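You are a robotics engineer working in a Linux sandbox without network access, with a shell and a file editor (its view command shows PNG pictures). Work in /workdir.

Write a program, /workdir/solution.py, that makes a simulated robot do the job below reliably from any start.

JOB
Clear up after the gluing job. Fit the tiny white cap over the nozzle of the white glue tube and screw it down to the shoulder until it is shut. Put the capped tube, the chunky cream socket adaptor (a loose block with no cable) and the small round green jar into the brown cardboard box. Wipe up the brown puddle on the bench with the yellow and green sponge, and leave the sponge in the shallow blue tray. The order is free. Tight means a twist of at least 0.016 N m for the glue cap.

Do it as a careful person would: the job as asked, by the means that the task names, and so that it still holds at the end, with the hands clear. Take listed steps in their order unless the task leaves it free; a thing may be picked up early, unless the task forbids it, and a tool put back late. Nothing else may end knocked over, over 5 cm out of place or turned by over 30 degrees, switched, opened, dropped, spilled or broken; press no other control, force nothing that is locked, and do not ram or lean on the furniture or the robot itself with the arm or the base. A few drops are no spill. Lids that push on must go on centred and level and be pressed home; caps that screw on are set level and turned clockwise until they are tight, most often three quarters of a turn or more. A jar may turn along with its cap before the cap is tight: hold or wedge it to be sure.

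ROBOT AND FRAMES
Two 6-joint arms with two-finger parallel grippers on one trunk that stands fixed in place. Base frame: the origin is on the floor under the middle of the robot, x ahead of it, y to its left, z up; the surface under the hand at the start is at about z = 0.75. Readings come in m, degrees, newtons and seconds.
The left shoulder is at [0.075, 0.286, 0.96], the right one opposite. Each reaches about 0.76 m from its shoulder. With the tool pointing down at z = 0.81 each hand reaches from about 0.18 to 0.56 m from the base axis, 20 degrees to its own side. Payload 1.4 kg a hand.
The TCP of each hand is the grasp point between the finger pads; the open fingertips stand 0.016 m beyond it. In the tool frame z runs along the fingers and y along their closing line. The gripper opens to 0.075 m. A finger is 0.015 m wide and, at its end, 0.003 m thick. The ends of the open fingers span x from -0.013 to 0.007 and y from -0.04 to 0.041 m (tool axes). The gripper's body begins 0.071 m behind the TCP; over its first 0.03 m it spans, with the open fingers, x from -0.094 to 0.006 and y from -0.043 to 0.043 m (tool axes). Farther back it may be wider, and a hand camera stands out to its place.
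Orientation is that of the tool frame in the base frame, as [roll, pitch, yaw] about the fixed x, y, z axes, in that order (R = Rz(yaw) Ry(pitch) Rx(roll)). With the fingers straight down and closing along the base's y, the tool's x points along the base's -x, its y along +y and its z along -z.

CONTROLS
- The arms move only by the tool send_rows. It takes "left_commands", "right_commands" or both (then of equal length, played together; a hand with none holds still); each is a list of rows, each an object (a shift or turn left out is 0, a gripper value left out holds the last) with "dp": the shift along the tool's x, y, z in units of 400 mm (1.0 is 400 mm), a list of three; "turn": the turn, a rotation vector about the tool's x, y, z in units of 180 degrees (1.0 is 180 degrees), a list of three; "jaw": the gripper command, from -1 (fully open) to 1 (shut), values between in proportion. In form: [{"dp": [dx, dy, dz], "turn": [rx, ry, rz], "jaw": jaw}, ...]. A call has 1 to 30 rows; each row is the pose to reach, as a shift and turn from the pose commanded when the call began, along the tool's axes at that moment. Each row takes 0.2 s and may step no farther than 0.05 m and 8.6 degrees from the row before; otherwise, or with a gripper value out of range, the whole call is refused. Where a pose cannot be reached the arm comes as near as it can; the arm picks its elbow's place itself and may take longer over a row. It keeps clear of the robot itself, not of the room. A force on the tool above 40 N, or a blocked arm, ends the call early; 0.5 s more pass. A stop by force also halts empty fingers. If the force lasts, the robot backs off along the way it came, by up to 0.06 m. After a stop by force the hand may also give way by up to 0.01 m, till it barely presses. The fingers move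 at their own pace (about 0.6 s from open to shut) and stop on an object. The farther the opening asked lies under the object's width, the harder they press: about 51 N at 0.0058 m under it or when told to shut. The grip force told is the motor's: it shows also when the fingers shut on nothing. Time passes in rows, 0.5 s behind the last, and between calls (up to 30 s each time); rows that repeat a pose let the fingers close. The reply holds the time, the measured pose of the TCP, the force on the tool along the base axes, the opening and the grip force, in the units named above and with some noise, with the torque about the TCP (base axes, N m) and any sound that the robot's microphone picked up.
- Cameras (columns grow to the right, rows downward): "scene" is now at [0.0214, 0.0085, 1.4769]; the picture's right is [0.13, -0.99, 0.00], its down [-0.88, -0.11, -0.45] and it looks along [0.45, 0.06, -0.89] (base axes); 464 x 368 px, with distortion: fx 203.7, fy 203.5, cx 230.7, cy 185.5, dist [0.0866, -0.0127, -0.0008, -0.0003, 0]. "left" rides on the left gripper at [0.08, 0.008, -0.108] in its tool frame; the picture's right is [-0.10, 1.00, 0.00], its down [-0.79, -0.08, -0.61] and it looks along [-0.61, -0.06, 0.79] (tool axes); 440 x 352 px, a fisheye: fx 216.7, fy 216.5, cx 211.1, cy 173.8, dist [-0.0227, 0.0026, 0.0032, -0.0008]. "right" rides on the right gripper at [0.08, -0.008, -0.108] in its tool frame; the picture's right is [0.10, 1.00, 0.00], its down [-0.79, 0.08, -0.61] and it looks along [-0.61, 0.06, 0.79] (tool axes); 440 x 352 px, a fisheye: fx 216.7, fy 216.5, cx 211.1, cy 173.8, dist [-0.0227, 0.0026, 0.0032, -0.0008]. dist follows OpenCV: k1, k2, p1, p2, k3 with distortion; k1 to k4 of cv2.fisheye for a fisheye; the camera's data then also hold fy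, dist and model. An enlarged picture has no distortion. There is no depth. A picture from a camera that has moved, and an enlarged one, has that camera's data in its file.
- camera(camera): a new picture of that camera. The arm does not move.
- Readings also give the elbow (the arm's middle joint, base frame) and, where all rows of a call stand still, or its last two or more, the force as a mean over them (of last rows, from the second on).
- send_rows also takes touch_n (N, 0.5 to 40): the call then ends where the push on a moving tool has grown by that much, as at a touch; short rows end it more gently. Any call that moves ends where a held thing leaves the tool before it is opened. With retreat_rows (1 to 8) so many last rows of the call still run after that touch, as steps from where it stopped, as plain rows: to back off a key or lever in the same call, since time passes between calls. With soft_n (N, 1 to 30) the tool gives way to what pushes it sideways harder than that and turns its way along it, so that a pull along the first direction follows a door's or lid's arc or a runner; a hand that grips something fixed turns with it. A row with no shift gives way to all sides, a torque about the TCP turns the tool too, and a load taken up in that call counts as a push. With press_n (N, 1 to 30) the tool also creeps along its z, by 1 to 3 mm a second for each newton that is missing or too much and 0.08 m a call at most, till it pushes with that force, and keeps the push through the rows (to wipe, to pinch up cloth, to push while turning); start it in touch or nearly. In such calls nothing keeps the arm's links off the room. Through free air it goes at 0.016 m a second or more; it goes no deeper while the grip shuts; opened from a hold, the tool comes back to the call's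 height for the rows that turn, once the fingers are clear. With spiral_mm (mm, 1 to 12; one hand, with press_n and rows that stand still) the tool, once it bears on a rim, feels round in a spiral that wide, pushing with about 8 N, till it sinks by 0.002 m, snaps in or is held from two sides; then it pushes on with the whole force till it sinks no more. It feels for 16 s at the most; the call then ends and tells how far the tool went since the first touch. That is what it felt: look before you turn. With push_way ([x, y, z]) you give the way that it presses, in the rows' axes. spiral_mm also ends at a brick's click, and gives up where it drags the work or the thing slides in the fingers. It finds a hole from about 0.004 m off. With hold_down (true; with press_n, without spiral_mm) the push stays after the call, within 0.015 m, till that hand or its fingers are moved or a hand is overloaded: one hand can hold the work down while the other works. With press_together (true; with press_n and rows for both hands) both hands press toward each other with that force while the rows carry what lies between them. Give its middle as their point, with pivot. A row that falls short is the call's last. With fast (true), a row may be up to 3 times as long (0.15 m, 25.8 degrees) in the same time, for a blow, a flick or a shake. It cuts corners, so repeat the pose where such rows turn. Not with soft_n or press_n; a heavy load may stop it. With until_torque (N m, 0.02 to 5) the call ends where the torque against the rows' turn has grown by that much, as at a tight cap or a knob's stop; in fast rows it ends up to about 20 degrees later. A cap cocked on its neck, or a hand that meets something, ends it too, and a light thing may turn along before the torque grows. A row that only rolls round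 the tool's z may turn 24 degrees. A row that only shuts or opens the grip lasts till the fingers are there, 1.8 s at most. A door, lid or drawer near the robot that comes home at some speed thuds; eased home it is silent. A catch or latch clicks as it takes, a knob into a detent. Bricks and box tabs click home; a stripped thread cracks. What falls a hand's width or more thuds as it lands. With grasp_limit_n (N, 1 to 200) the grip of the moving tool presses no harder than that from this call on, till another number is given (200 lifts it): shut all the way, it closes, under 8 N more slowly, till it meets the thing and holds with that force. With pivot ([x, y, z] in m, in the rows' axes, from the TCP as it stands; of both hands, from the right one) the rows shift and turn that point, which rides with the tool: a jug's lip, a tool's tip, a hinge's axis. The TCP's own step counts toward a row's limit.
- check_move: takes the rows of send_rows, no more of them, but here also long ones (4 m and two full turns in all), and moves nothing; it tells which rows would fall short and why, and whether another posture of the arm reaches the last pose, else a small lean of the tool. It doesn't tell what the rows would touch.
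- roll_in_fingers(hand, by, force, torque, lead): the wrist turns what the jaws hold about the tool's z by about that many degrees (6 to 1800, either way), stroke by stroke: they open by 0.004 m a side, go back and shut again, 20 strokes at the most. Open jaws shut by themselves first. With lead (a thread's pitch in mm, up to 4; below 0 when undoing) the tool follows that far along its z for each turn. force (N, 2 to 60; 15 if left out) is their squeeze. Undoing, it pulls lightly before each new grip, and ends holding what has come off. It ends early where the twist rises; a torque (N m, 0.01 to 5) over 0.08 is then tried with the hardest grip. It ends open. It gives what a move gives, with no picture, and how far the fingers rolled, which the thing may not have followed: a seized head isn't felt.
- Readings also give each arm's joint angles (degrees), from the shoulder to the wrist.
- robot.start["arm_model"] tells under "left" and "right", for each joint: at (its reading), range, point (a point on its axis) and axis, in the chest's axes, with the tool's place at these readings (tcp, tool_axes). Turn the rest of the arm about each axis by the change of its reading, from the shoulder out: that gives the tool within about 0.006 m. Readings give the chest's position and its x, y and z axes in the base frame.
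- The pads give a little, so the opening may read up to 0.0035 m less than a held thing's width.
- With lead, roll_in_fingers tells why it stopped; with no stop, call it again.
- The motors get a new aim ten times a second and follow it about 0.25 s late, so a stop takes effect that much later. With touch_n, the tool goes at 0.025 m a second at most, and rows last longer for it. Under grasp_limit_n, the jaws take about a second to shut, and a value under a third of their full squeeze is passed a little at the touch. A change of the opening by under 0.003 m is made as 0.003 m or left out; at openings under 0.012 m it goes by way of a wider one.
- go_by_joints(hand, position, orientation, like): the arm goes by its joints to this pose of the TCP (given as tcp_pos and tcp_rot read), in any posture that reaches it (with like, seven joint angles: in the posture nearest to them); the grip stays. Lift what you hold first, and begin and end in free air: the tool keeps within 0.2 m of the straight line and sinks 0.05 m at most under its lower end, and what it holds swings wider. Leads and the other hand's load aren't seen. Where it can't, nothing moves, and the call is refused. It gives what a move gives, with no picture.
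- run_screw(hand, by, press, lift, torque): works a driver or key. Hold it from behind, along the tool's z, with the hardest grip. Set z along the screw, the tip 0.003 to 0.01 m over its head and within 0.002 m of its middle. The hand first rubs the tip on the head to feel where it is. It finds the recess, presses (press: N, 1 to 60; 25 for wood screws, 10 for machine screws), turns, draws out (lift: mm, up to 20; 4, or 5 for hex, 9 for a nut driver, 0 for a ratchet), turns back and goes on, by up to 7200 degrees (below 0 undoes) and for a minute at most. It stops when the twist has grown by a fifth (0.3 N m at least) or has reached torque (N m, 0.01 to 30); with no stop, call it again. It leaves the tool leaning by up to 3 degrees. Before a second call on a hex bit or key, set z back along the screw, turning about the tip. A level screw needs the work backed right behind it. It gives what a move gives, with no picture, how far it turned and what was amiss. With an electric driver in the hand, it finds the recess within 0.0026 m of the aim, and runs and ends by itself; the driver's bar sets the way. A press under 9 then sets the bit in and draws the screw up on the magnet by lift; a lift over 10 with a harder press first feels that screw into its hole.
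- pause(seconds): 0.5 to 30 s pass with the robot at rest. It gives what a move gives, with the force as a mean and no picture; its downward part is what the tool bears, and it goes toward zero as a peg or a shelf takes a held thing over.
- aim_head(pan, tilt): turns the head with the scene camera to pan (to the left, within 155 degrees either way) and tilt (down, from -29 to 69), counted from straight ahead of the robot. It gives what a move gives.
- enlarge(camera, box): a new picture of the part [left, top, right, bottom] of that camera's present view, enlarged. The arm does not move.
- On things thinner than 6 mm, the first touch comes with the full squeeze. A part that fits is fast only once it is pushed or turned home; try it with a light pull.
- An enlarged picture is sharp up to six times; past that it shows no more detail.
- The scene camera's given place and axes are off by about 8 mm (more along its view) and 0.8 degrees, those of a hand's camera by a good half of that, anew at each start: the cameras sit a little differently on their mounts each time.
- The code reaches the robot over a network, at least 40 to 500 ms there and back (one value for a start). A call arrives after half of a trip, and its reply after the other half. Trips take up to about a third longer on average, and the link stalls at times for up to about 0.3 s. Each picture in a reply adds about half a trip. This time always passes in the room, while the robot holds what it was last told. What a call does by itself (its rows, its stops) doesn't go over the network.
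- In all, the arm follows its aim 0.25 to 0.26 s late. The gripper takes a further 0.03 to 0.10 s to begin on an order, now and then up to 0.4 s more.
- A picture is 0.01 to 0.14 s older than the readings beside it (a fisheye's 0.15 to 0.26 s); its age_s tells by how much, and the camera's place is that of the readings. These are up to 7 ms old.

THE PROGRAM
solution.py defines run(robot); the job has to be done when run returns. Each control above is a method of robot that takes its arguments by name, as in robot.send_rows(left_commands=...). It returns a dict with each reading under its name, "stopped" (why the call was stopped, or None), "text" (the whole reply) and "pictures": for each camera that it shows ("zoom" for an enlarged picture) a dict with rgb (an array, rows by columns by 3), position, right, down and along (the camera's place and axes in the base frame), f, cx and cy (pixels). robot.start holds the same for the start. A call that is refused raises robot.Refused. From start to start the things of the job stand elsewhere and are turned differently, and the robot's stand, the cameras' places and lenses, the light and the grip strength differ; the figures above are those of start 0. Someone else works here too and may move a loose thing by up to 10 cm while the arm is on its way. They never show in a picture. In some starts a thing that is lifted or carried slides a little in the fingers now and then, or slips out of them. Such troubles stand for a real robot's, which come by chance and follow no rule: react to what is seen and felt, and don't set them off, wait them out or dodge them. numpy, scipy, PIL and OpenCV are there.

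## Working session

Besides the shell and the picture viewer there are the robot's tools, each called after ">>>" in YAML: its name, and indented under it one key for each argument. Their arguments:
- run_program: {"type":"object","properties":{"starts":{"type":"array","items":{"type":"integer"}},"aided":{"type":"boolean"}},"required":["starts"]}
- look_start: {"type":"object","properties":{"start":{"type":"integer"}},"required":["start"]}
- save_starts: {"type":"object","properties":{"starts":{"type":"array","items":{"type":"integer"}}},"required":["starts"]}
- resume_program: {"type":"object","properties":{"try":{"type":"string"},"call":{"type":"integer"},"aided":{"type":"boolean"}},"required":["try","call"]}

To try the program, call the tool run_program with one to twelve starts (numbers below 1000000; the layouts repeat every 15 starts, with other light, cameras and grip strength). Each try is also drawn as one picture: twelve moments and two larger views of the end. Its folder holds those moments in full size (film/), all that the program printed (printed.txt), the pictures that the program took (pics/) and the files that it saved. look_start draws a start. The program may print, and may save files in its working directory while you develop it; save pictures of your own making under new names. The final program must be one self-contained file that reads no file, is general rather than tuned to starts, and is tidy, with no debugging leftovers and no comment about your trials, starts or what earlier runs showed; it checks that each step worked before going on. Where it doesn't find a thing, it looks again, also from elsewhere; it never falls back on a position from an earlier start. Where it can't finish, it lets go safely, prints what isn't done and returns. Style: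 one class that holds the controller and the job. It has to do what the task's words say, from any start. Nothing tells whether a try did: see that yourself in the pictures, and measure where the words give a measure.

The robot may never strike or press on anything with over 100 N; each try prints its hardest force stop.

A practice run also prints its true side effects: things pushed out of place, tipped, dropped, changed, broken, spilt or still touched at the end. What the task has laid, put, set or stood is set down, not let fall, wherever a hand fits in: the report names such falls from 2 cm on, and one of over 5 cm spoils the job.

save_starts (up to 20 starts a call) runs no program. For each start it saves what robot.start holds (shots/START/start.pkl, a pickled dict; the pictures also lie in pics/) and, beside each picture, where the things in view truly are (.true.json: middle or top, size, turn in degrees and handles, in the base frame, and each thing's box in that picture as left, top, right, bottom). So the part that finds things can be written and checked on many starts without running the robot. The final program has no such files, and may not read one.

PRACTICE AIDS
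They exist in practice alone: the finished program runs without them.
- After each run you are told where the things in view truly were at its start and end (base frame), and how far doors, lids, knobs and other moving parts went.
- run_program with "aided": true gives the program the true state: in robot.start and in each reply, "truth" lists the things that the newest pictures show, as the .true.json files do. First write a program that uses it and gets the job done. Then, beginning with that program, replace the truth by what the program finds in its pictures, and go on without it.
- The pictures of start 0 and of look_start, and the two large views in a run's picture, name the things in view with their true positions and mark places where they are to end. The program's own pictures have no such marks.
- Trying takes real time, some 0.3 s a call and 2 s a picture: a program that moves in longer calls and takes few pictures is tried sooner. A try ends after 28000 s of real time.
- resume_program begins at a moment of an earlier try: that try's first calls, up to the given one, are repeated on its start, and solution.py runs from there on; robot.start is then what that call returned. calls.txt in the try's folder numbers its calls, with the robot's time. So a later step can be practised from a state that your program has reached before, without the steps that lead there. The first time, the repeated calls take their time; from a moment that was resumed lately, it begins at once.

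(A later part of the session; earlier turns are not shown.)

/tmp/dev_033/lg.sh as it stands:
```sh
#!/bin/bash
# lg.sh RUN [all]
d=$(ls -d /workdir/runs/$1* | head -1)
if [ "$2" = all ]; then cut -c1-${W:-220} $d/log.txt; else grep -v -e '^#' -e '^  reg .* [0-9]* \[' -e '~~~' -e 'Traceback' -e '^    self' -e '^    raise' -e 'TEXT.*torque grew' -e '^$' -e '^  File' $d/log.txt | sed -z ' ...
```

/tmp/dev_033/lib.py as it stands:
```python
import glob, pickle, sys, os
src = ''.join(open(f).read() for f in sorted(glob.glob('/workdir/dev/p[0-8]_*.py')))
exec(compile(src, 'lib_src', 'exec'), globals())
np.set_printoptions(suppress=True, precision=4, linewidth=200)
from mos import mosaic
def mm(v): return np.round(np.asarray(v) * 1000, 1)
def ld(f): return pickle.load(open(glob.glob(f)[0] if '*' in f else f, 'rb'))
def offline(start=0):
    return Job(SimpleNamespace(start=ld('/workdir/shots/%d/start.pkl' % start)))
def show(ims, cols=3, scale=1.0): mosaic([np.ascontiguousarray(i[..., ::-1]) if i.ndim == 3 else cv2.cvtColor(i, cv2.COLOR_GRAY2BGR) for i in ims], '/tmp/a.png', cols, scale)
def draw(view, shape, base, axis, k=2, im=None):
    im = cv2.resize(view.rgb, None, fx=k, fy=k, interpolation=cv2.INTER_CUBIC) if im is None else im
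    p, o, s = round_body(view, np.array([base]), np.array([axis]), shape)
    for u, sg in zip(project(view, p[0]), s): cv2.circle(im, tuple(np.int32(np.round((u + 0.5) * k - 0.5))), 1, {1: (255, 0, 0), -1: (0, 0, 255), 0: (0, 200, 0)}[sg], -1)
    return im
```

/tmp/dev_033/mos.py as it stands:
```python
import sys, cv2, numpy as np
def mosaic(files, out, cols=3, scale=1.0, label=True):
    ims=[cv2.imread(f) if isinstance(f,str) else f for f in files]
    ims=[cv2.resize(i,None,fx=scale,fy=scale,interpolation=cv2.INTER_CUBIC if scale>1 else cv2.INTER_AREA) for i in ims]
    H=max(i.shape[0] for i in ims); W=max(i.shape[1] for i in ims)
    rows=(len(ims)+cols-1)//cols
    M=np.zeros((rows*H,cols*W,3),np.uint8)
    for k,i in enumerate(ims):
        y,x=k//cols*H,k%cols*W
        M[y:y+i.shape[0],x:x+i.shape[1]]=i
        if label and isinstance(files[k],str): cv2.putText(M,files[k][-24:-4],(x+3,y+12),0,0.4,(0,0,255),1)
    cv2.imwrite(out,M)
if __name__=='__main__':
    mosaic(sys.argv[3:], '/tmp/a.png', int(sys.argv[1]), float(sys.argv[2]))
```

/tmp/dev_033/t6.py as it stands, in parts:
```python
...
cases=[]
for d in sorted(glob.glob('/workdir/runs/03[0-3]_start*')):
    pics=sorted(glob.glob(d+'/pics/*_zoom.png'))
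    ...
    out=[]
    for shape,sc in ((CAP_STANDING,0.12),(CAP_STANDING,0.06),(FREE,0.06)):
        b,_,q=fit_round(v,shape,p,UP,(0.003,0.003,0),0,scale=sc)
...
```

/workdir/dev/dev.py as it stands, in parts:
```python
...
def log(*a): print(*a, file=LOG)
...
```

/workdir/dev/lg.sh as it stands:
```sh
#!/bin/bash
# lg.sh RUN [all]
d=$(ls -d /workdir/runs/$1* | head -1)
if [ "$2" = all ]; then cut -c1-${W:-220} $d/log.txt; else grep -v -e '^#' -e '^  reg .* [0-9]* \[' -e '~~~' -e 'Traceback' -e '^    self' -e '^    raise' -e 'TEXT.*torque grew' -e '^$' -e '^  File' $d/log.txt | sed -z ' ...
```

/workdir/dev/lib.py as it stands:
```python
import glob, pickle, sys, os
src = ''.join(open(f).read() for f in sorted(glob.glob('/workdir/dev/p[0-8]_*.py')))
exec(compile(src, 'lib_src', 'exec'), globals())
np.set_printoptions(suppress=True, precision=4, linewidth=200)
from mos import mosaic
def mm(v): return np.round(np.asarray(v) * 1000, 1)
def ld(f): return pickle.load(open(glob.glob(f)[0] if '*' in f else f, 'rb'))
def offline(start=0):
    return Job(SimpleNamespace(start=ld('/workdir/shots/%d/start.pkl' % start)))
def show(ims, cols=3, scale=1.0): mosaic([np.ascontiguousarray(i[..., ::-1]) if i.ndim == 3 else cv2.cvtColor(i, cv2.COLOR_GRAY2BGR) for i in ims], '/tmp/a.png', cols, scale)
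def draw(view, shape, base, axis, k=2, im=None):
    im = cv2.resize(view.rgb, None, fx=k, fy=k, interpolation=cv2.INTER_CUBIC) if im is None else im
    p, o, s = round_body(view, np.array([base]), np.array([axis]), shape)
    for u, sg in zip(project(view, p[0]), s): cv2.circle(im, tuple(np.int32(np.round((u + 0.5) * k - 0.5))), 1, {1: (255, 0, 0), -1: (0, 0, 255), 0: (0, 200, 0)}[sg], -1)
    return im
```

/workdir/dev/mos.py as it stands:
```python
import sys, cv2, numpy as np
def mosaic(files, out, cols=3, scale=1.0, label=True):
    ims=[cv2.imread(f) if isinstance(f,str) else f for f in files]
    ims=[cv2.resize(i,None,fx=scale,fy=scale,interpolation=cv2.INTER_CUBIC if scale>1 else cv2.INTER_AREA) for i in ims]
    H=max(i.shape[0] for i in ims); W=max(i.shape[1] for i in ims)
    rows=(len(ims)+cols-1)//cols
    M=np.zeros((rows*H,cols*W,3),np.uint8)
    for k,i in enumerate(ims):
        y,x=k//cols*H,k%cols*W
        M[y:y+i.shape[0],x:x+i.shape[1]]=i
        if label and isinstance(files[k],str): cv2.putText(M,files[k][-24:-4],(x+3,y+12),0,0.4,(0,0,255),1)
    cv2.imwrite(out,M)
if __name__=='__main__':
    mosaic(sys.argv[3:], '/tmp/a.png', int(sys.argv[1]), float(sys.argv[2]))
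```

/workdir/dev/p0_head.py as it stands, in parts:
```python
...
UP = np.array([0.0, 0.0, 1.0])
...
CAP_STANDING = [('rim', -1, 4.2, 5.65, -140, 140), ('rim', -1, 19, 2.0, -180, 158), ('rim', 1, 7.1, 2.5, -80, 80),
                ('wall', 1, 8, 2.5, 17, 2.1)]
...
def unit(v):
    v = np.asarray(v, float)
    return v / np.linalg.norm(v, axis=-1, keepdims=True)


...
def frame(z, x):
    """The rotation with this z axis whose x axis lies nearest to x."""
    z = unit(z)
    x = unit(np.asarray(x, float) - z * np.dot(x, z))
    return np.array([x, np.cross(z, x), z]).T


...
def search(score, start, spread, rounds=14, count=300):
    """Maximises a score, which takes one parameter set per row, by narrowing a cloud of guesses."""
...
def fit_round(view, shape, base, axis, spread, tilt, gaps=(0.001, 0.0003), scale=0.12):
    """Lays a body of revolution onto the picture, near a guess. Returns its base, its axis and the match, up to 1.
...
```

```bash
cd /workdir/dev; python3 sm.py 034
```

```text
034_start5 ('342', '672') R:spo R:tub L:tub R:cap 
    !!#92 [close_tube pick pick sight sight] the cap is not where it was
    L:tub R:cap s0.4 s0.5 s0.4 s0.9 50/7.2 75/6.6 75/6.5 75/5.9 75/6.0 29*/6.5 5*/6.3 7*/6.4 R:ada 
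    !!#281 [<lambda> pack holds_for put_on_bench put put] something is in the way under the adaptor
    L:ada L:jar | low {} | wet 0 packed [tube adaptor jar]
034_start6 ('434', '717') R:spo R:tub q0.30 L:tub R:cap s0.6 s1.4 s0.9 s0.2 50/7.8 75/7.5 75/7.4 75/7.0 75/6.4 17*/6.5 3*/6.3 4*/6.4 L:ada(2.1) L:jar L:jar L:jar L:jar L:jar L:jar L:jar | low {} | wet 0 packed [tube adaptor]
034_start8 ('358', '644') R:spo R:tub L:tub R:cap s0.4 s1.6 s0.4 s1.3 50/7.5 75/6.7 75/6.3 75/6.1 75/5.3 27*/6.3 28* 5* R:ada 
    !!#284 [<lambda> pack holds_for pick pick sight sight] the adaptor is not where it was
    L:ada L:jar L:jar | low {} | wet 0 packed [tube adaptor jar]
034_start9 ('451', '877') R:spo R:tub L:tub R:cap 
    !!#91 [close_tube pick pick sight sight] the cap is not where it was
    L:tub R:cap 
    !!#130 [close_tube pick pick sight sight] the cap is not where it was
    L:tub R:cap 
    !!#168 [close_tube pick pick sight sight] the cap is not where it was
    L:tub R:cap s2.1 s0.2 s1.0 s0.7 50/7.3 75/6.9 75/6.3 75/6.1 75/6.0 75/5.9 4*/5.7 3* 6*/5.4 R:ada L:ada L:jar | low {} | wet 0 packed [tube adaptor jar]
034_start10 ('455', '761') R:spo R:tub q0.34 q0.24 L:tub R:cap s1.3 s0.8 s0.2 s0.5 50/6.7 75/6.3 75/6.0 75/5.2 75/4.3 27* 4* 7* R:ada L:ada L:jar L:jar L:jar L:jar L:jar L:jar L:jar | low {'SHOULDER': 0.46} | wet 0 packed [tube adaptor]
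034_start11 ('328', '524') R:spo R:tub L:tub R:cap s0.6 s0.5 s1.2 s0.3 50/6.7 75/14.1 75 75/12.5 75 33* 3* 4*/4.0 L:ada L:jar | low {'SHOULDER': 0.47} | wet 0 packed [tube adaptor jar]
034_start13 ('646', '918') R:spo R:tub q0.31 L:tub R:cap s1.2 s0.5 s0.7 s0.4 50/6.5 75 7* 10* 74 75 74/12.1 75 74 
    !!#338 [close_tube screw_cap screw_cap face_cap sight_tube fit_held] the tube or its cap is not seen where it should be
    L:tub/5.9 49 75 75 1* 75 75 
    !!#535 [close_tube screw_cap screw_cap roll roll glide play] the right hand stopped: stopped in row 4 (right hand): the held thing left t
    L:tub SEEK r cap False SEEK r cap False 
    !!#573 [close_tube need] the cap is not found
    L:tub SEEK r cap False SEEK r cap False 
    !!#610 [close_tube need] the cap is not found
    L:tub SEEK r cap False SEEK r cap False 
    !!#647 [close_tube need] the cap is not found
    | low {'SHOULDER': 0.39} | wet 0 packed []
034_start14 ('341', '592') R:spo R:tub q0.32 L:tub R:cap s2.4 s1.2 s1.7 s1.0 50/7.1 75/6.7 75/6.2 75/6.1 75/6.0 75/5.9 31*/6.0 75/6.0 3*/6.1 9*/6.1 5*/6.2 L:ada(2.1) L:jar | low {} | wet 0 packed [tube adaptor jar]
```

```bash
cd /workdir/dev; sed -i "s#/workdir/runs/03\[0-3\]_start\*#/workdir/runs/034_start[59]#; s#for shape,sc in ((CAP_STANDING,0.12),(CAP_STANDING,0.06),(FREE,0.06))#for shape,sc in ((CAP_STANDING,0.06),(FREE,0.06))#" t6.py; python3 t6.py; cat > /tmp/t.py <<'E'
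from lib import *
C=ld('/tmp/capcases.pkl'); ims=[]
for n,v,p in C[:8]:
    b,_,q=fit_round(v,CAP_STANDING,p,UP,(0.003,0.003,0),0,scale=0.06); ims.append(draw(v,CAP_STANDING,b,UP,1)[60:400,60:380])
show(ims,4,1)
E
PYTHONPATH=$PYTHONPATH:. python3 /tmp/t.py; grep -e 'sight cap' -e SETB ../runs/034_start[59]/log.txt | cut -c1-120
```

```text
034_start5/k088_r.pkl [ 0.  -0.5] q0.78 bare0.23 | [ 0.1 -0.3] q0.88 bare0.70
034_start5/k091_r.pkl [0.3 0. ] q0.55 bare0.19 | [0.  0.4] q0.79 bare0.37
034_start5/k125_r.pkl [-0.  -0.3] q0.82 bare0.11 | [ 0.  -0.2] q0.90 bare0.72
034_start5/k128_r.pkl [0.3 0. ] q0.56 bare0.20 | [0.1 0. ] q0.82 bare0.38
034_start9/k087_r.pkl [-0.2 -0.4] q0.81 bare0.12 | [-0.2 -0.3] q0.90 bare0.73
034_start9/k090_r.pkl [0.3 0.1] q0.50 bare0.36 | [-0.1  0.1] q0.79 bare0.38
034_start9/k126_r.pkl [-0.3 -0.3] q0.83 bare0.20 | [-0.5 -0.1] q0.91 bare0.74
034_start9/k129_r.pkl [ 0.3 -0. ] q0.47 bare0.34 | [ 2.7 -3.9] q0.42 bare0.41
034_start9/k164_r.pkl [-0.1 -0.5] q0.84 bare0.14 | [-0.3 -0.2] q0.91 bare0.74
034_start9/k167_r.pkl [0.3 0.2] q0.47 bare0.34 | [-0.1  0.3] q0.81 bare0.39
034_start9/k203_r.pkl [-0.1 -0.5] q0.83 bare0.13 | [-0.4 -0.1] q0.88 bare0.71
034_start9/k206_r.pkl [-0.1  0.1] q0.64 bare0.33 | [-0.1  0.2] q0.88 bare0.39
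../runs/034_start5/log.txt:  sight cap [ 0.  -0.5  0. ] 0.0 q0.78
../runs/034_start5/log.txt:SETBACK #92 ['close_tube', 'pick', 'pick', 'sight', 'sight'] the cap is not where it was
../runs/034_start5/log.txt:  sight cap [-0.  -0.3  0. ] 0.0 q0.82
../runs/034_start5/log.txt:  sight cap [0.3 0.  0. ] 0.0 q0.56
../runs/034_start5/log.txt:SETBACK #281 ['<lambda>', 'pack', 'holds_for', 'put_on_bench', 'put', 'put'] something is in 
../runs/034_start9/log.txt:  sight cap [-0.2 -0.4  0. ] 0.0 q0.81
../runs/034_start9/log.txt:SETBACK #91 ['close_tube', 'pick', 'pick', 'sight', 'sight'] the cap is not where it was
../runs/034_start9/log.txt:  sight cap [-0.3 -0.3  0. ] 0.0 q0.83
../runs/034_start9/log.txt:SETBACK #130 ['close_tube', 'pick', 'pick', 'sight', 'sight'] the cap is not where it was
../runs/034_start9/log.txt:  sight cap [-0.1 -0.5  0. ] 0.0 q0.84
../runs/034_start9/log.txt:SETBACK #168 ['close_tube', 'pick', 'pick', 'sight', 'sight'] the cap is not where it was
../runs/034_start9/log.txt:  sight cap [-0.1 -0.5  0. ] 0.0 q0.83
../runs/034_start9/log.txt:  sight cap [-0.1  0.1  0. ] 0.0 q0.64
```

View /tmp/a.png

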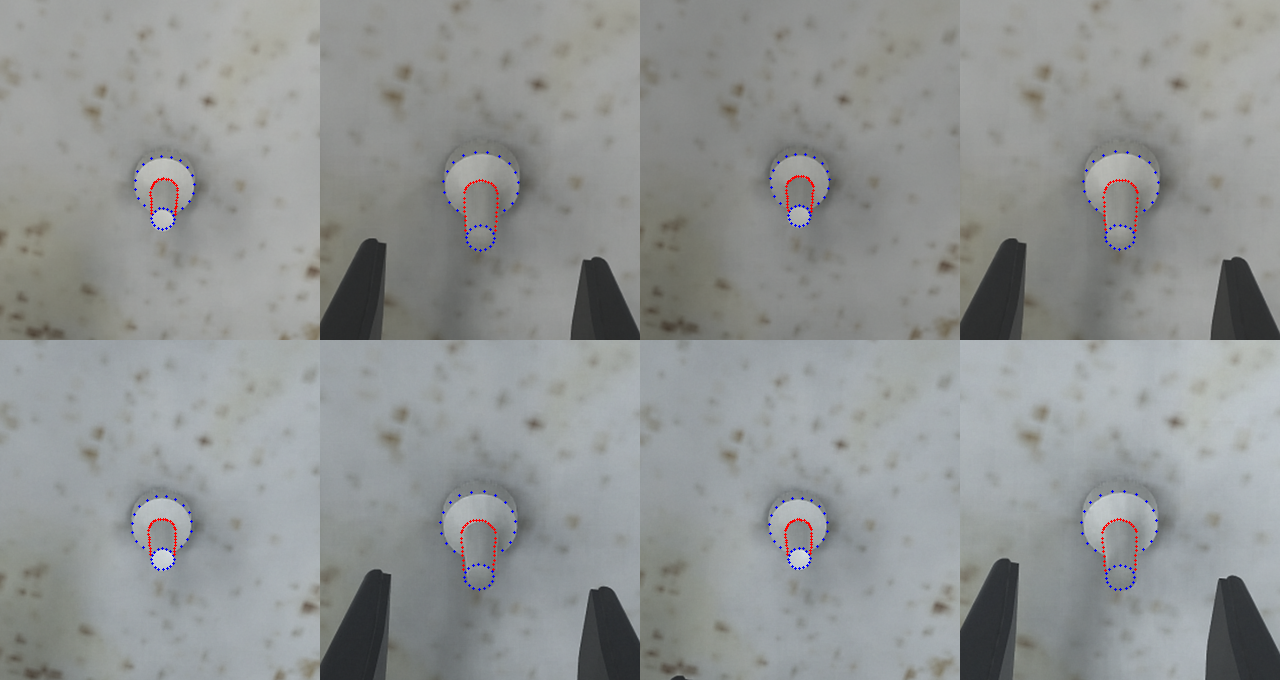

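```bash
cd /workdir/dev; sed -i "s#/workdir/runs/034_start\[59\]#/workdir/runs/03[34]_start*#; s#for shape,sc in ((CAP_STANDING,0.06),(FREE,0.06))#for shape,sc in ((FREE,0.06),)#; s#^FREE=.*#FREE=[(k,0 if r[0]==19 else s,*r) for k,s,*r in CAP_STANDING]#" t6.py; python3 t6.py | awk '{print $(NF-1), $NF}' | tr '\n' ' '; echo; ./lg.sh 034_start13 | grep -e STAGE -e STROKE -e SETB -e PICK | cut -c1-300 | sed 's/|NOZZLE_[AB] q[0-9.]* [0-9.]* [0-9]*d//g' | sed -n 4,32p; ls ../runs/034_start13/m*.png | xargs -n1 basename | tr '\n' ' '
```

```text
q0.89 bare0.14 q0.80 bare0.57 q0.93 bare0.18 q0.82 bare0.54 q0.94 bare0.36 q0.89 bare0.37 q0.82 bare0.22 q0.65 bare0.41 q0.83 bare0.19 q0.65 bare0.40 q0.87 bare0.23 q0.66 bare0.40 q0.95 bare0.16 q0.91 bare0.51 q0.91 bare0.18 q0.92 bare0.59 q0.91 bare0.18 q0.74 bare0.53 q0.90 bare0.15 q0.87 bare0.53 q0.89 bare0.12 q0.79 bare0.53 q0.77 bare0.60 q0.54 bare0.42 q0.82 bare0.21 q0.55 bare0.43 q0.97 bare0.28 q0.85 bare0.50 q0.88 bare0.18 q0.76 bare0.57 q0.81 bare0.20 q0.57 bare0.42 q0.83 bare0.66 q0.63 bare0.46 q0.84 bare0.24 q0.49 bare0.44 q0.83 bare0.24 q0.74 bare0.42 
PICK right cap cost 0.0 z [ 0. 0. -1.] x [-0.5 -0.87 0. ] ;sight cap [0.5 0.1 0. ] 0.0 q0.90 ;sight cap [-0.1 -0.1 0. ] 0.0 q0.65
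 STAGE 0 h 35.2 lat [2.5 4.7 0.4] tilt [ 4. -1.4 -0.3] cap [ 0.5 -0.4 26.7] nozzle [-30.8 0.9 5. ] [-0.99 0.03 -0.13] link [ 0.4 -0.4 -2.4] cap 347,-183,942 y93 t4 tube 340,-175,837 y120 t7 lag [0.2 0.71 0.32 0.31 0.3 0.3 ]   |CAP_HELD q0.86 0.2 0d |CAP_MO
 STAGE 1 h 23.6 lat [-0.1 -1.3 -0.1] tilt [ 0.2 -0.1 -0. ] cap [ 0.5 -0.1 26.7] nozzle [-30.9 0.7 4.8] [-0.99 0.01 -0.13] link [ 0.4 1.7 -6.5] cap 344,-187,927 y93 t7 tube 341,-175,838 y120 t7 lag [0.2 0.68 0.32 0.18 0.23 0.3 ]   |CAP_HELD q0.89 0.1 0d |CA
 STAGE 2 h 16.8 lat [-0.2 -1.2 -0.1] tilt [0.9 0.7 0. ] cap [ 0.5 -0.3 26.6] nozzle [-30.9 0.8 4.9] [-0.99 0.03 -0.13] link [-0. 3.3 -7.1] cap 344,-186,920 y93 t7 tube 341,-175,838 y120 t7 lag [0.2 0.68 0.32 0.16 0.27 0.3 ] |TUBE_BEL q0.88 0.1 0d |SHOULDER q0.84 0.4 0d |CAP_MOUT q0.86 1.0 1d
 STAGE 3 h 9.8 lat [-0.5 -0.1 0. ] tilt [0.8 0.8 0. ] cap [ 0.5 -0.3 26.6] nozzle [-30.8 0.8 5. ] [-0.99 0.03 -0.13] link [ 0.2 3.3 -7.8] cap 344,-184,913 y93 t7 tube 341,-175,838 y120 t6 lag [0.2 0.68 0.32 0.16 0.27 0.3 ] |TUBE_BEL q0.88 0.0 0d |SHOULDER q0.72 0.5 0d
 STAGE 4 h 4.0 lat [-0.7 0.1 0. ] tilt [0.8 0.9 0.1] cap [ 0.5 -0.3 26.6] nozzle [-30.8 0.8 4.9] [-0.99 0.03 -0.13] link [ 0.6 3.1 -7.7] cap 343,-183,908 y93 t8 tube 341,-175,838 y120 t6 lag [0.2 0.68 0.32 0.14 0.27 0.3 ] |TUBE_BEL q0.81 0.1 0d |SHOULDER q0.69 0.6 0d
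 STAGE 5 h 2.1 lat [-0.3 0.2 0. ] tilt [ 0.4 0.1 -0. ] cap [ 0.5 -0.3 26.6] nozzle [-30.8 0.7 4.9] [-0.99 0.02 -0.13] link [ 0.9 2.7 -7.8] cap 344,-183,906 y94 t8 tube 341,-175,839 y120 t6 lag [0.2 0.68 0.32 0.17 0.19 0.3 ]
 STROKE False 50 w 7.7 16.7 0.07 link [ 0.9 2.7 -7.8] nozzle [-30.8 0.7 4.9] cap 345,-184,903 y47 t8 tube 341,-176,840 y120 t8 |TUBE_BEL q0.85 0.5 0d |SHOULDER q0.76 1.5 0d |H 6.4 |TUBE_BEL q0.84 0.0 0d |SHOULDER q0.60 0.8 0d |H 6.5
 STROKE False 75 w 7.2 44.6 0.07 link [ 2.5 1.3 -8.8] nozzle [-30.5 0.9 5.3] cap 345,-186,902 y-26 t10 tube 341,-175,840 y120 t9 |TUBE_BEL q0.77 0.6 0d |SHOULDER q0.66 0.2 0d |H None |TUBE_BEL q0.79 0.1 0d |SHOULDER q0.60 1.0 0d |H None
 STROKE True 7 w 7.9 40.1 0.07 link [ 2.5 0.6 -9.2] nozzle [-30.1 0.9 5.7] cap 345,-185,902 y-33 t10 tube 341,-175,840 y120 t10 |TUBE_BEL q0.74 0.5 0d |SHOULDER q0.70 1.4 0d |H None |TUBE_BEL q0.71 0.1 0d |SHOULDER q0.66 0.5 0d |H None
 STROKE True 10 w 7.2 41.8 0.07 link [ 2.4 1.4 -8.5] nozzle [-30.2 0.5 5.5] cap 344,-185,898 y-43 t10 tube 340,-173,836 y120 t10 |TUBE_BEL q0.79 0.2 0d |SHOULDER q0.67 0.6 0d |H None |TUBE_BEL q0.74 0.1 0d |SHOULDER q0.65 0.3 0d |H None |TUBE_BEL q0.87 0.1 0d |SHOULDER q0.61 0.3 0d |H None |TUBE_BEL
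 STROKE False 74 w 6.0 23.3 0.07 link [ 2. 2.2 -7.7] nozzle [-30.3 0.3 5.3] cap 341,-181,882 y-123 t15 tube 336,-166,821 y120 t15 |TUBE_BEL q0.87 0.7 0d |SHOULDER q0.56 1.4 0d |H None |TUBE_BEL q0.85 0.1 0d |SHOULDER q0.56 1.0 0d |H None |TUBE_BEL q0.87 0.1 0d |SHOULDER q0.58 0.9 0d |H None |TUBE_BE
 STROKE False 75 w 6.0 28.3 0.07 link [ 2.5 1.2 -8.4] nozzle [-29.8 -0.1 5.7] cap 341,-178,871 y156 t16 tube 334,-161,812 y120 t16 |TUBE_BEL q0.89 0.1 0d |SHOULDER q0.67 0.7 0d |H None |TUBE_BEL q0.88 0.2 0d |SHOULDER q0.55 0.6 0d |H None |TUBE_BEL q0.89 0.1 0d |SHOULDER q0.63 0.9 0d |H None |TUBE_B
 STROKE False 74 w 6.5 43.7 0.035 link [ 3.1 0.7 -8.6] nozzle [-29.8 0. 5.8] cap 342,-180,875 y85 t16 tube 335,-163,816 y120 t16 |TUBE_BEL q0.86 0.4 0d |SHOULDER q0.66 0.7 0d |H None |TUBE_BEL q0.92 0.0 0d |SHOULDER q0.63 0.6 0d |H 12.1
 STROKE False 75 w 5.0 19.1 0.035 link [ 3.1 0.2 -8.9] nozzle [-29.5 -0.1 6.1] cap 341,-181,877 y79 t15 tube 335,-165,818 y120 t15 |TUBE_BEL q0.89 0.3 0d |SHOULDER q0.65 0.6 0d |H None |TUBE_BEL q0.97 0.1 0d |SHOULDER q0.54 0.6 0d |H None
 STROKE False 74 w 4.8 16.6 0.035 link [ 2.2 0.1 -9.1] nozzle [-29.6 -0.2 5.9] cap 342,-182,879 y79 t16 tube 336,-166,820 y120 t15 |TUBE_BEL q0.94 0.0 0d |SHOULDER q0.60 0.4 0d |H None |TUBE_BEL q0.99 0.1 0d |SHOULDER q0.39 0.6 0d
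SETBACK #338 ['close_tube', 'screw_cap', 'screw_cap', 'face_cap', 'sight_tube', 'fit_held'] the tube or its cap is not seen where it should be
PICK left tube cost 0.0 z [ 0. 0. -1.] x [-1. 0. 0.] ;sight tube [-0.2 -0.2 0. ] -0.5 q0.69 ;sight tube [-0. 0.1 0. ] -0.3 q0.80
 STROKE False 49 w 4.6 20.3 0.035 link [ 0.4 -1.3 -0.9] nozzle [-29.3 0.4 4.8] cap 384,-141,894 y85 t7 tube 380,-134,833 y126 t7 |TUBE_BEL q0.80 0.4 0d |SHOULDER q0.72 2.1 0d |H None |TUBE_BEL q0.86 0.1 0d |SHOULDER q0.72 1.4 0d |H None
 STROKE False 75 w 3.6 18.8 0.035 link [ 3.3 -2.2 -1.5] nozzle [-29.1 0.4 5.1] cap 384,-142,892 y85 t10 tube 379,-133,832 y126 t9 |TUBE_BEL q0.85 0.6 0d |SHOULDER q0.72 0.6 0d |H None |TUBE_BEL q0.82 0.6 0d |SHOULDER q0.68 1.3 0d |H None
 STROKE False 75 w 3.8 20.0 0.035 link [ 3.1 -2.8 -1.9] nozzle [-28.7 1.1 5.6] cap 383,-141,888 y85 t11 tube 377,-131,828 y126 t11 |TUBE_BEL q0.83 0.5 0d |SHOULDER q0.70 0.9 0d |H None |TUBE_BEL q0.78 0.1 0d |SHOULDER q0.62 0.5 0d |H None
 STROKE True 1 w 4.6 23.5 0.035 link [ 3. -2.5 -1.6] nozzle [-28.7 0.8 5.5] cap 383,-141,888 y86 t11 tube 377,-131,827 y126 t11 |TUBE_BEL q0.81 0.1 0d |SHOULDER q0.65 0.4 0d |H None |TUBE_BEL q0.85 0.3 0d |SHOULDER q0.66 0.5 0d |H None |TUBE_BEL q0.82 0.1 0d |SHOULDER q0.65 1.3 0d |H None |TUBE_BEL 
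 STROKE False 75 w 3.6 18.5 0.035 link [ 1.9 -2.4 -1.5] nozzle [-28.6 0.5 5.6] cap 380,-140,881 y85 t12 tube 374,-128,821 y125 t12 |TUBE_BEL q0.85 0.2 0d |SHOULDER q0.69 0.4 0d |H None |TUBE_BEL q0.79 0.3 0d |SHOULDER q0.65 0.3 0d |H None |TUBE_BEL q0.82 0.1 0d |SHOULDER q0.65 0.8 0d |H None |TUBE_B
 STROKE False 75 w 3.1 30.6 0.035 link [ 1.9 -2.8 -1.6] nozzle [-28.7 0.2 5.5] cap 379,-139,879 y85 t12 tube 373,-127,819 y125 t12 |TUBE_BEL q0.86 0.2 0d |SHOULDER q0.70 1.1 0d |H None |TUBE_BEL q0.78 0.0 0d |SHOULDER q0.66 0.4 0d |H None
SETBACK #535 ['close_tube', 'screw_cap', 'screw_cap', 'roll', 'roll', 'glide', 'play'] the right hand stopped: stopped in row 4 (right hand): the held thing left t
PICK left tube cost 0.0 z [ 0. 0. -1.] x [-1. 0. 0.] ;sight tube [ 0.3 -0.2 0. ] 0.0 q0.69 ;sight tube [-0.2 0.3 0. ] -0.0 q0.77
SETBACK #573 ['close_tube', 'need'] the cap is not found
PICK left tube cost 0.5 z [ 0. 0. -1.] x [-1. 0. 0.] ;sight tube [-0. 0.4 0. ] -0.0 q0.72 ;sight tube [-0.3 -0.2 0. ] 0.4 q0.77
SETBACK #610 ['close_tube', 'need'] the cap is not found
m085NOZ.png m101NOZ.png m102SHO.png m108NOZ.png m109NOZ.png m112NOZ.png m113NOZ.png m115TUB.png m116SHO.png m119TUB.png m120SHO.png m123TUB.png m124SHO.png m131TUB.png m132SHO.png m136TUB.png m137SHO.png m145TUB.png m146SHO.png m148TUB.png m149SHO.png m155TUB.png m156SHO.png m160TUB.png m161SHO.png m171TUB.png m172SHO.png m180TUB.png m181SHO.png m189TUB.png m190SHO.png m198TUB.png m199SHO.png m211TUB.png m212SHO.png m220TUB.png m221SHO.png m229TUB.png m230SHO.png m238TUB.png m239SHO.png m251TUB.png m252SHO.png m260TUB.png m261SHO.png m269TUB.png m270SHO.png m278TUB.png m279SHO.png m291TUB.png m292SHO.png m298TUB.png m299SHO.png m310TUB.png m311SHO.png m319TUB.png m320SHO.png m331TUB.png m332SHO.png m337TUB.png m338SHO.png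 m369NOZ.png m373TUB.png m374SHO.png m379TUB.png m380SHO.png m387TUB.png m388SHO.png m396TUB.png m397SHO.png m403TUB.png m404SHO.png m408TUB.png m409SHO.png m420TUB.png m421SHO.png m429TUB.png m430SHO.png m440TUB.png m441SHO.png m449TUB.png m450SHO.png m458TUB.png m459SHO.png m467TUB.png m468SHO.png m480TUB.png m481SHO.png m489TUB.png m490SHO.png m498TUB.png m499SHO.png m507TUB.png m508SHO.png m520TUB.png m521SHO.png m526TUB.png m527SHO.png m567NOZ.png m604NOZ.png m641NOZ.png 
```

```bash
cd /workdir/runs/034_start13; python3 /workdir/dev/mos.py 6 0.55 m131TUB.png m145TUB.png m160TUB.png m171TUB.png m180TUB.png m211TUB.png m132SHO.png m146SHO.png m161SHO.png m172SHO.png m181SHO.png m212SHO.png; sed -n '/^#15[7-9]/,/^#19[0-9]/p' log.txt | grep -v TEXT | cut -c1-150
```

```text
#157 255s send r 1 at [ 351.2 -179.6  909.8] F [3.7, 0.2, 0.3] w 0.0199 0.0  
#158 256s send r 1 at [ 351.4 -179.7  909.8] F [-0.3, 1.0, 0.5] w 0.0199 0.1  
#159 257s send r 1 at [ 351.3 -180.   909.3] F [-2.7, -0.6, 0.8] w 0.0199 0.1  
 |TUBE_BEL q0.71 0.1 0d
 |SHOULDER q0.66 0.5 0d
 |H None
#162 259s send r 1 at [ 351.6 -179.8  909.2] F [-1.2, 0.1, 1.0] w 0.0199 0.0  
#163 260s send r 1 at [ 351.4 -180.1  908.7] F [-2.5, -1.7, -0.6] w 0.0199 0.0  
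#164 261s send r 1 at [ 350.4 -180.2  908.6] F [-0.1, 1.3, -0.6] w 0.0199 0.1  
#165 262s send r 1 at [ 351.4 -179.4  908.6] F [1.4, 0.7, -0.1] w 0.0199 0.1  
#166 262s send r 1 at [ 350.6 -179.6  908.6] F [-0.1, -2.3, -0.8] w 0.0199 0.1  
#167 264s send r 3 at [ 350.6 -179.7  908.7] F [0.7, -0.4, 0.4] w 0.0072 42.4  {'grasp_limit_n': 20}
#168 266s send r 11 at [ 350.4 -179.9  908.1] F [1.5, 0.4, -0.1] w 0.0072 41.8 stopped in row 3 (right hand): the torque grew by the amount asked; the
  STROKE True 10 w 7.2 41.8 0.07 link [ 2.4  1.4 -8.5] nozzle [-30.2   0.5   5.5] cap 344,-185,898 y-43 t10 tube 340,-173,836 y120 t10
#169 267s send r 3 at [ 350.6 -180.   907.9] F [4.3, 1.8, 0.6] w 0.0202 0.1  
#170 268s send r 2 at [ 352.6 -180.6  911.8] F [0.9, 0.7, -0.3] w 0.0202 0.0  
 |TUBE_BEL q0.79 0.2 0d
 |SHOULDER q0.67 0.6 0d
 |H None
#173 271s send r 1 at [ 349.9 -178.6  909.4] F [4.2, 0.6, 1.5] w 0.0202 0.1  
#174 272s send r 1 at [ 349.4 -178.1  906.7] F [-4.6, -2.9, -0.5] w 0.0202 0.1  
#175 273s send r 1 at [ 350.5 -180.1  905.4] F [-1.2, -0.8, 0.0] w 0.0202 0.0  
#176 274s send r 1 at [ 349.4 -180.1  905.6] F [1.4, 0.2, -1.2] w 0.0202 0.0  
#177 274s send r 1 at [ 350.4 -178.6  905.3] F [2.5, 1.1, 1.4] w 0.0202 0.1  
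#178 275s send r 1 at [ 350.  -178.9  905.3] F [2.7, 0.7, -0.1] w 0.0202 0.1  
#179 276s send r 1 at [ 350.  -179.   905.3] F [3.5, 1.2, 0.4] w 0.0202 0.2  
 |TUBE_BEL q0.74 0.1 0d
 |SHOULDER q0.65 0.3 0d
 |H None
#182 279s send r 1 at [ 349.9 -178.5  901.3] F [4.4, 0.1, 2.6] w 0.0202 0.1  
#183 280s send r 1 at [ 349.4 -178.4  901.5] F [3.4, 0.2, -0.3] w 0.0202 0.2  
#184 280s send r 1 at [ 349.5 -178.2  901.3] F [-2.7, -2.5, 1.3] w 0.0202 0.0  
#185 281s send r 1 at [ 348.7 -178.8  901.6] F [2.4, 0.4, -0.6] w 0.0202 0.1  
#186 282s send r 1 at [ 349.1 -178.5  901.5] F [0.1, 0.1, 1.5] w 0.0202 0.1  
#187 283s send r 1 at [ 349.  -179.   901.3] F [1.2, 0.8, 2.2] w 0.0202 0.0  
#188 284s send r 1 at [ 348.9 -178.7  901.4] F [3.0, 0.5, -0.8] w 0.0202 0.0  
 |TUBE_BEL q0.87 0.1 0d
 |SHOULDER q0.61 0.3 0d
 |H None
#191 286s send r 1 at [ 348.6 -177.9  897.5] F [1.7, 0.1, 3.9] w 0.0202 0.1  
```

View /tmp/a.png

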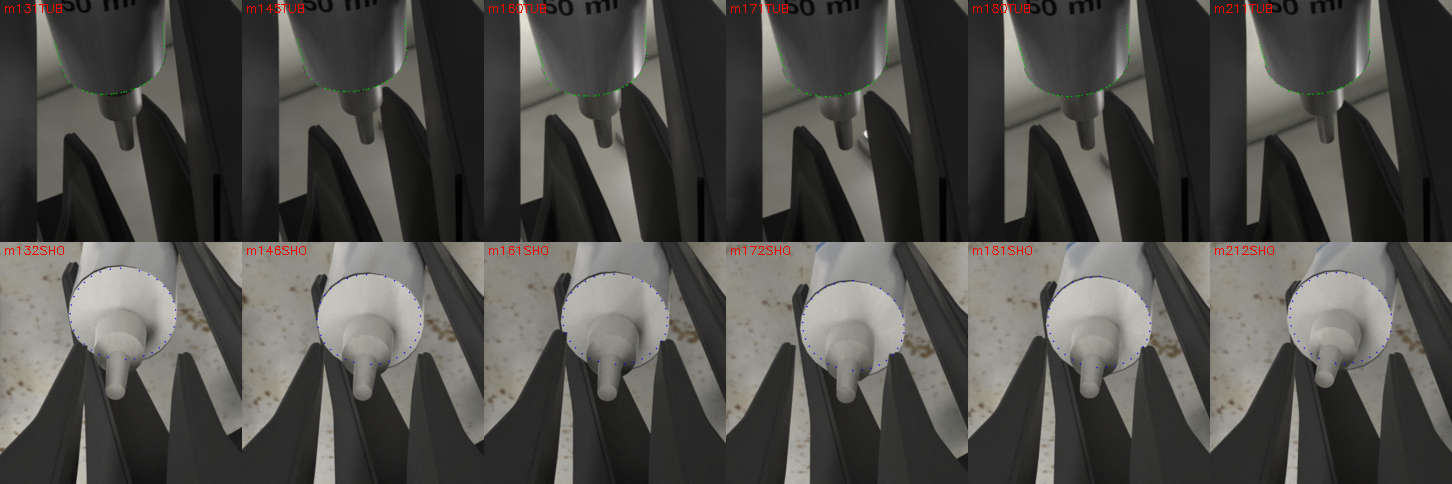

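```bash
cd /workdir/dev; cat > t9.py <<'E'
from lib import *
for d in sorted(glob.glob('/workdir/runs/03[34]_start*')):
    out=[]
    fs=sorted(glob.glob(d+'/f*_SHOULDER.pkl'))
    for f in fs[:26]:
        k=ld(f); v=k['view']; shape,base,axis,across,depth,tilt,gaps=k['args']; b0=k['out'][0]
        if depth>0.005: out.append('|'); continue
        spread=(frame(base-v.pos,v.rot[:,0])*(0.002,0.002,0.005)).T
        b,a,q=fit_round(v,shape,b0,axis,spread,0,(0.001,0.0003))
        out.append('%.1f%s'%((b-b0)@unit(b0-v.pos)*1000,'' if q>0.7 else '(%.1f)'%q))
    if out: print(d[14:],' '.join(out))
E
python3 t9.py
```

```text
033_start2 | -1.3 -0.8 -0.3 -2.2 -1.9 -4.0 -3.9 -4.1 -2.0 -2.1 -1.5 -0.6 0.1 -0.9 -2.5 -1.9 -1.4 -1.5(0.7) -2.1 -0.9 -0.3 -0.6
033_start3 | 0.0 0.3 0.3 -0.3 -11.8(0.6) -2.8 -2.9 -2.6 -3.1 -3.1 -2.0 -2.9 -2.4 -2.5 -3.5 -3.7 -2.3 -1.5 -1.3 -1.4 -2.0 -2.0 -1.0 -1.0 -1.2
033_start4 | -4.2 -2.2 -2.1 -2.0 -1.1 0.4 -0.4 -0.3 -0.8 -0.6 -0.7 1.6 -1.9 -2.8 -2.8 -2.6 -2.6 -2.0 -1.9 -1.6 -0.7
033_start7 | -3.1 -3.1 1.1(0.6) -3.2 -2.8 -3.9 -4.0 -3.2 -3.7 -1.4 -3.0 -3.7 -4.5 -3.0
034_start10 | -1.9 -0.2 -1.1 -1.2 -1.6 -1.3 -3.0(0.7) -2.8 -1.8(0.4) -3.5 -2.8(0.6) -3.1 -3.6(0.7) -5.7
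034_start11 | -4.5 -3.2 -3.4 -4.7 -4.8 -7.1 -7.7 -8.3 -8.0 -7.4 -10.0 -8.7 -8.8(0.7) -6.9 -5.0 -5.4 -7.6 -7.2 -7.0 -6.3 -5.4(0.7)
034_start13 | -2.9 -4.1 -3.7 -4.0 -4.8 -5.0 -5.4 -8.5 -6.8 -7.1 -5.9 -5.5 -4.6 -6.3 -7.1 -7.1 -6.6 -3.3 -6.5 -5.1 -6.4 -5.4 -4.6 -3.7 -3.1(0.6)
034_start14 | -1.2 0.9 -1.1(0.7) -0.6 -1.8 -2.9 -1.3 3.2(0.7) 0.6 1.7 4.2(0.7) 3.0(0.7) 3.7 0.8 0.7 0.1 2.3(0.7) 1.3
034_start5 | -0.9 -1.0 -2.1 -2.6 -2.3 -1.5 -1.6 -1.3 0.5 -2.9 -1.8
034_start6 | -2.0 -1.6 -2.4(0.6) 0.2(0.7) 0.2(0.7) -0.7 2.6(0.7) 6.4(0.6) 6.4(0.6) 4.8(0.6) 4.4(0.7) 7.4(0.6) 6.0(0.7) 6.7(0.6) 7.1(0.6) 5.0(0.6)
034_start8 | 3.8 0.7 0.1 2.6 1.1 2.4 -0.0 0.5 -1.4 -0.2 -1.6 0.4 0.9 0.6 -0.9 -1.3 -1.2 -0.3
034_start9 | 0.2 -0.4 0.6 -0.1 -0.1 0.2(0.6) -2.1 -1.5(0.7) -0.7 -0.4 -0.4 0.5 7.7(0.5) -2.6 -1.4 -1.6 -0.8
```

```bash
cd /workdir/dev; cat > /tmp/t.py <<'E'
import re,glob
for d in sorted(glob.glob('/workdir/runs/03[0-4]_start*')):
    L=open(d+'/log.txt').read()
    m=re.search(r'STAGE 2.*?\] cap \[(.*?)\]',L)
    if not m: continue
    w=re.findall(r'send r .* w ([\d.]+) ([\d.]+)',L[:m.start()])[-1]
    S=re.findall(r'STROKE (\w+) (\d+) w ([\d.]+) ([\d.]+) .*?cap \S+ y(-?\d+) t(\d+) tube \d+,-?\d+,(\d+)',L)
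    out=[];last=None
    for st,a,ww,f,y,t,z in S[:12]:
        out.append('%s@%.0f:%s%s/%s'%(ww,float(f),a,'*'*(st=='True'),'' if last is None else (last-int(y)+30)%360-30)); last=int(y)
    print(d[14:],'z',m.group(1).split()[2],'w',w,' '.join(out),'tubez',S[0][-1] if S else '',S[-1][-1] if S else '')
E
python3 /tmp/t.py
```

```text
030_start0 z 26.8 w ('0.0069', '29.5')  tubez  
032_start0 z 29. w ('0.0066', '33.1') 6.2@31:50/ 6.7@17:75/73 6.2@22:75/73 6.1@44:75/72 6.7@30:75/71 6.7@32:28*/21 6.2@44:4*/-3 6.2@27:33*/3 tubez 840 837
032_start1 z 28.6 w ('0.0076', '22.0') 7.6@21:50/ 6.1@42:75/75 6.7@43:75/78 6.5@47:75/77 6.9@47:75/76 6.3@46:22*/18 6.5@42:4*/-4 6.3@40:23*/4 tubez 842 841
032_start2 z 28.7 w ('0.0069', '12.7') 5.9@50:50/ 6.6@44:75/74 6.3@24:75/74 5.9@24:75/73 5.9@45:75/73 5.9@22:75/67 5.9@23:7*/0 5.6@23:10*/0 5.6@24:8*/0 5.3@24:7*/1 5.0@23:7*/0 4.6@20:75/0 tubez 839 815
033_start2 z 26.5 w ('0.0073', '26.3') 6.9@26:50/ 6.6@30:75/74 7.6@44:75/76 7.3@43:75/71 5.9@24:50/48 5.0@22:69*/39 4.0@21:75/1 5.9@24:8*/-1 5.6@22:7*/-2 4.6@21:32*/5 tubez 834 827
033_start3 z 26.6 w ('0.0073', '17.3') 6.9@17:50/ 6.9@42:75/73 6.3@30:75/73 7.3@40:75/73 7.3@42:75/72 6.9@42:28*/20 6.3@25:4*/-3 4.6@19:75/4 5.9@23:5*/-3 6.3@40:8*/0 tubez 848 800
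033_start4 z 29.4 w ('0.0065', '21.7') 6.3@21:50/ 5.8@22:75/75 6.0@23:75/74 5.3@23:75/68 5.8@22:75/73 5.4@19:75/22 5.4@18:75/0 6.0@40:6*/-5 5.1@44:8*/2 4.3@37:74/4 5.3@40:4*/-2 4.8@40:4*/-4 tubez 847 830
033_start7 z 28. w ('0.007', '38.4') 7.0@38:50/ 7.0@41:75/75 8.1@36:75/75 7.8@37:75/74 7.4@38:75/74 7.0@35:28*/11 6.7@40:5*/0 6.7@33:6*/-2 tubez 842 840
034_start10 z 25.2 w ('0.0071', '24.1') 7.1@24:50/ 7.6@32:75/74 6.9@40:75/75 8.0@37:75/72 7.8@29:75/72 7.6@37:27*/17 6.9@40:4*/-3 7.6@30:7*/-1 tubez 848 845
034_start11 z 27.2 w ('0.008', '9.2') 7.0@40:50/ 7.6@38:75/73 7.6@39:75/74 8.4@16:75/70 8.0@35:75/73 8.4@20:33*/23 6.6@40:3*/-2 6.8@42:4*/1 tubez 843 831
034_start13 z 26.6 w ('0.0077', '18.4') 7.7@17:50/ 7.2@45:75/73 7.9@40:7*/7 7.2@42:10*/10 6.0@23:74/80 6.0@28:75/81 6.5@44:74/71 5.0@19:75/6 4.8@17:74/0 4.6@20:49/-6 3.6@19:75/0 3.8@20:75/0 tubez 840 819
034_start14 z 28.3 w ('0.0063', '18.5') 5.6@20:50/ 6.6@22:75/74 5.9@17:75/75 5.6@21:75/74 5.6@21:75/70 4.9@19:75/16 5.3@21:31*/0 4.9@17:75/0 5.9@43:3*/-5 5.3@45:9*/3 5.6@49:5*/0 tubez 839 832
034_start5 z 26.6 w ('0.007', '16.5') 6.6@50:50/ 7.3@20:75/74 6.6@43:75/69 7.0@37:75/74 6.6@46:75/74 6.3@48:29*/19 6.6@28:5*/-3 5.9@47:7*/2 tubez 844 843
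034_start6 z 25.7 w ('0.0077', '19.0') 7.5@18:50/ 7.0@41:75/74 6.6@44:75/74 6.6@46:75/73 7.0@38:75/76 6.6@44:17*/15 6.6@46:3*/0 7.0@44:4*/0 tubez 836 836
034_start8 z 28.1 w ('0.0054', '16.5') 4.8@21:50/ 5.1@23:75/74 5.7@23:75/74 5.7@25:75/73 6.0@23:75/71 6.0@23:27*/17 5.4@21:28*/0 5.4@22:5*/-2 tubez 851 846
034_start9 z 29.3 w ('0.0058', '17.2') 5.6@17:50/ 6.1@47:75/71 6.1@43:75/69 6.5@42:75/73 5.4@23:75/73 5.2@20:75/29 5.9@40:4*/0 6.1@40:3*/0 5.8@22:6*/1 tubez 842 835
```

```bash
cd /workdir/runs; grep -h TEXT 03*/log.txt | grep -v -e 'torque grew' | sed 's/[0-9.]\+/N/g' | sort | uniq -c | sort -rn | cut -c1-220 | head; python3 /workdir/dev/mos.py 6 0.55 034_start13/m085NOZ.png 034_start13/m369NOZ.png 034_start13/m567NOZ.png 034_start13/m604NOZ.png 034_start13/m641NOZ.png $(ls 034_start11/m*NOZ.png | head -1) $(ls 034_start11/m*TUB.png | sed -n '4p;8p;12p') $(ls 034_start6/m*TUB.png | sed -n '4p;12p') $(ls 034_start6/m*SHO.png | sed -n '14p')
```

```text
      2     TEXT ['stopped in row N (right hand): the held thing left the tool; the commanded pose is now the measured one']
      2     TEXT ['stopped in row N (left hand): the held thing left the tool; the commanded pose is now the measured one']
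```

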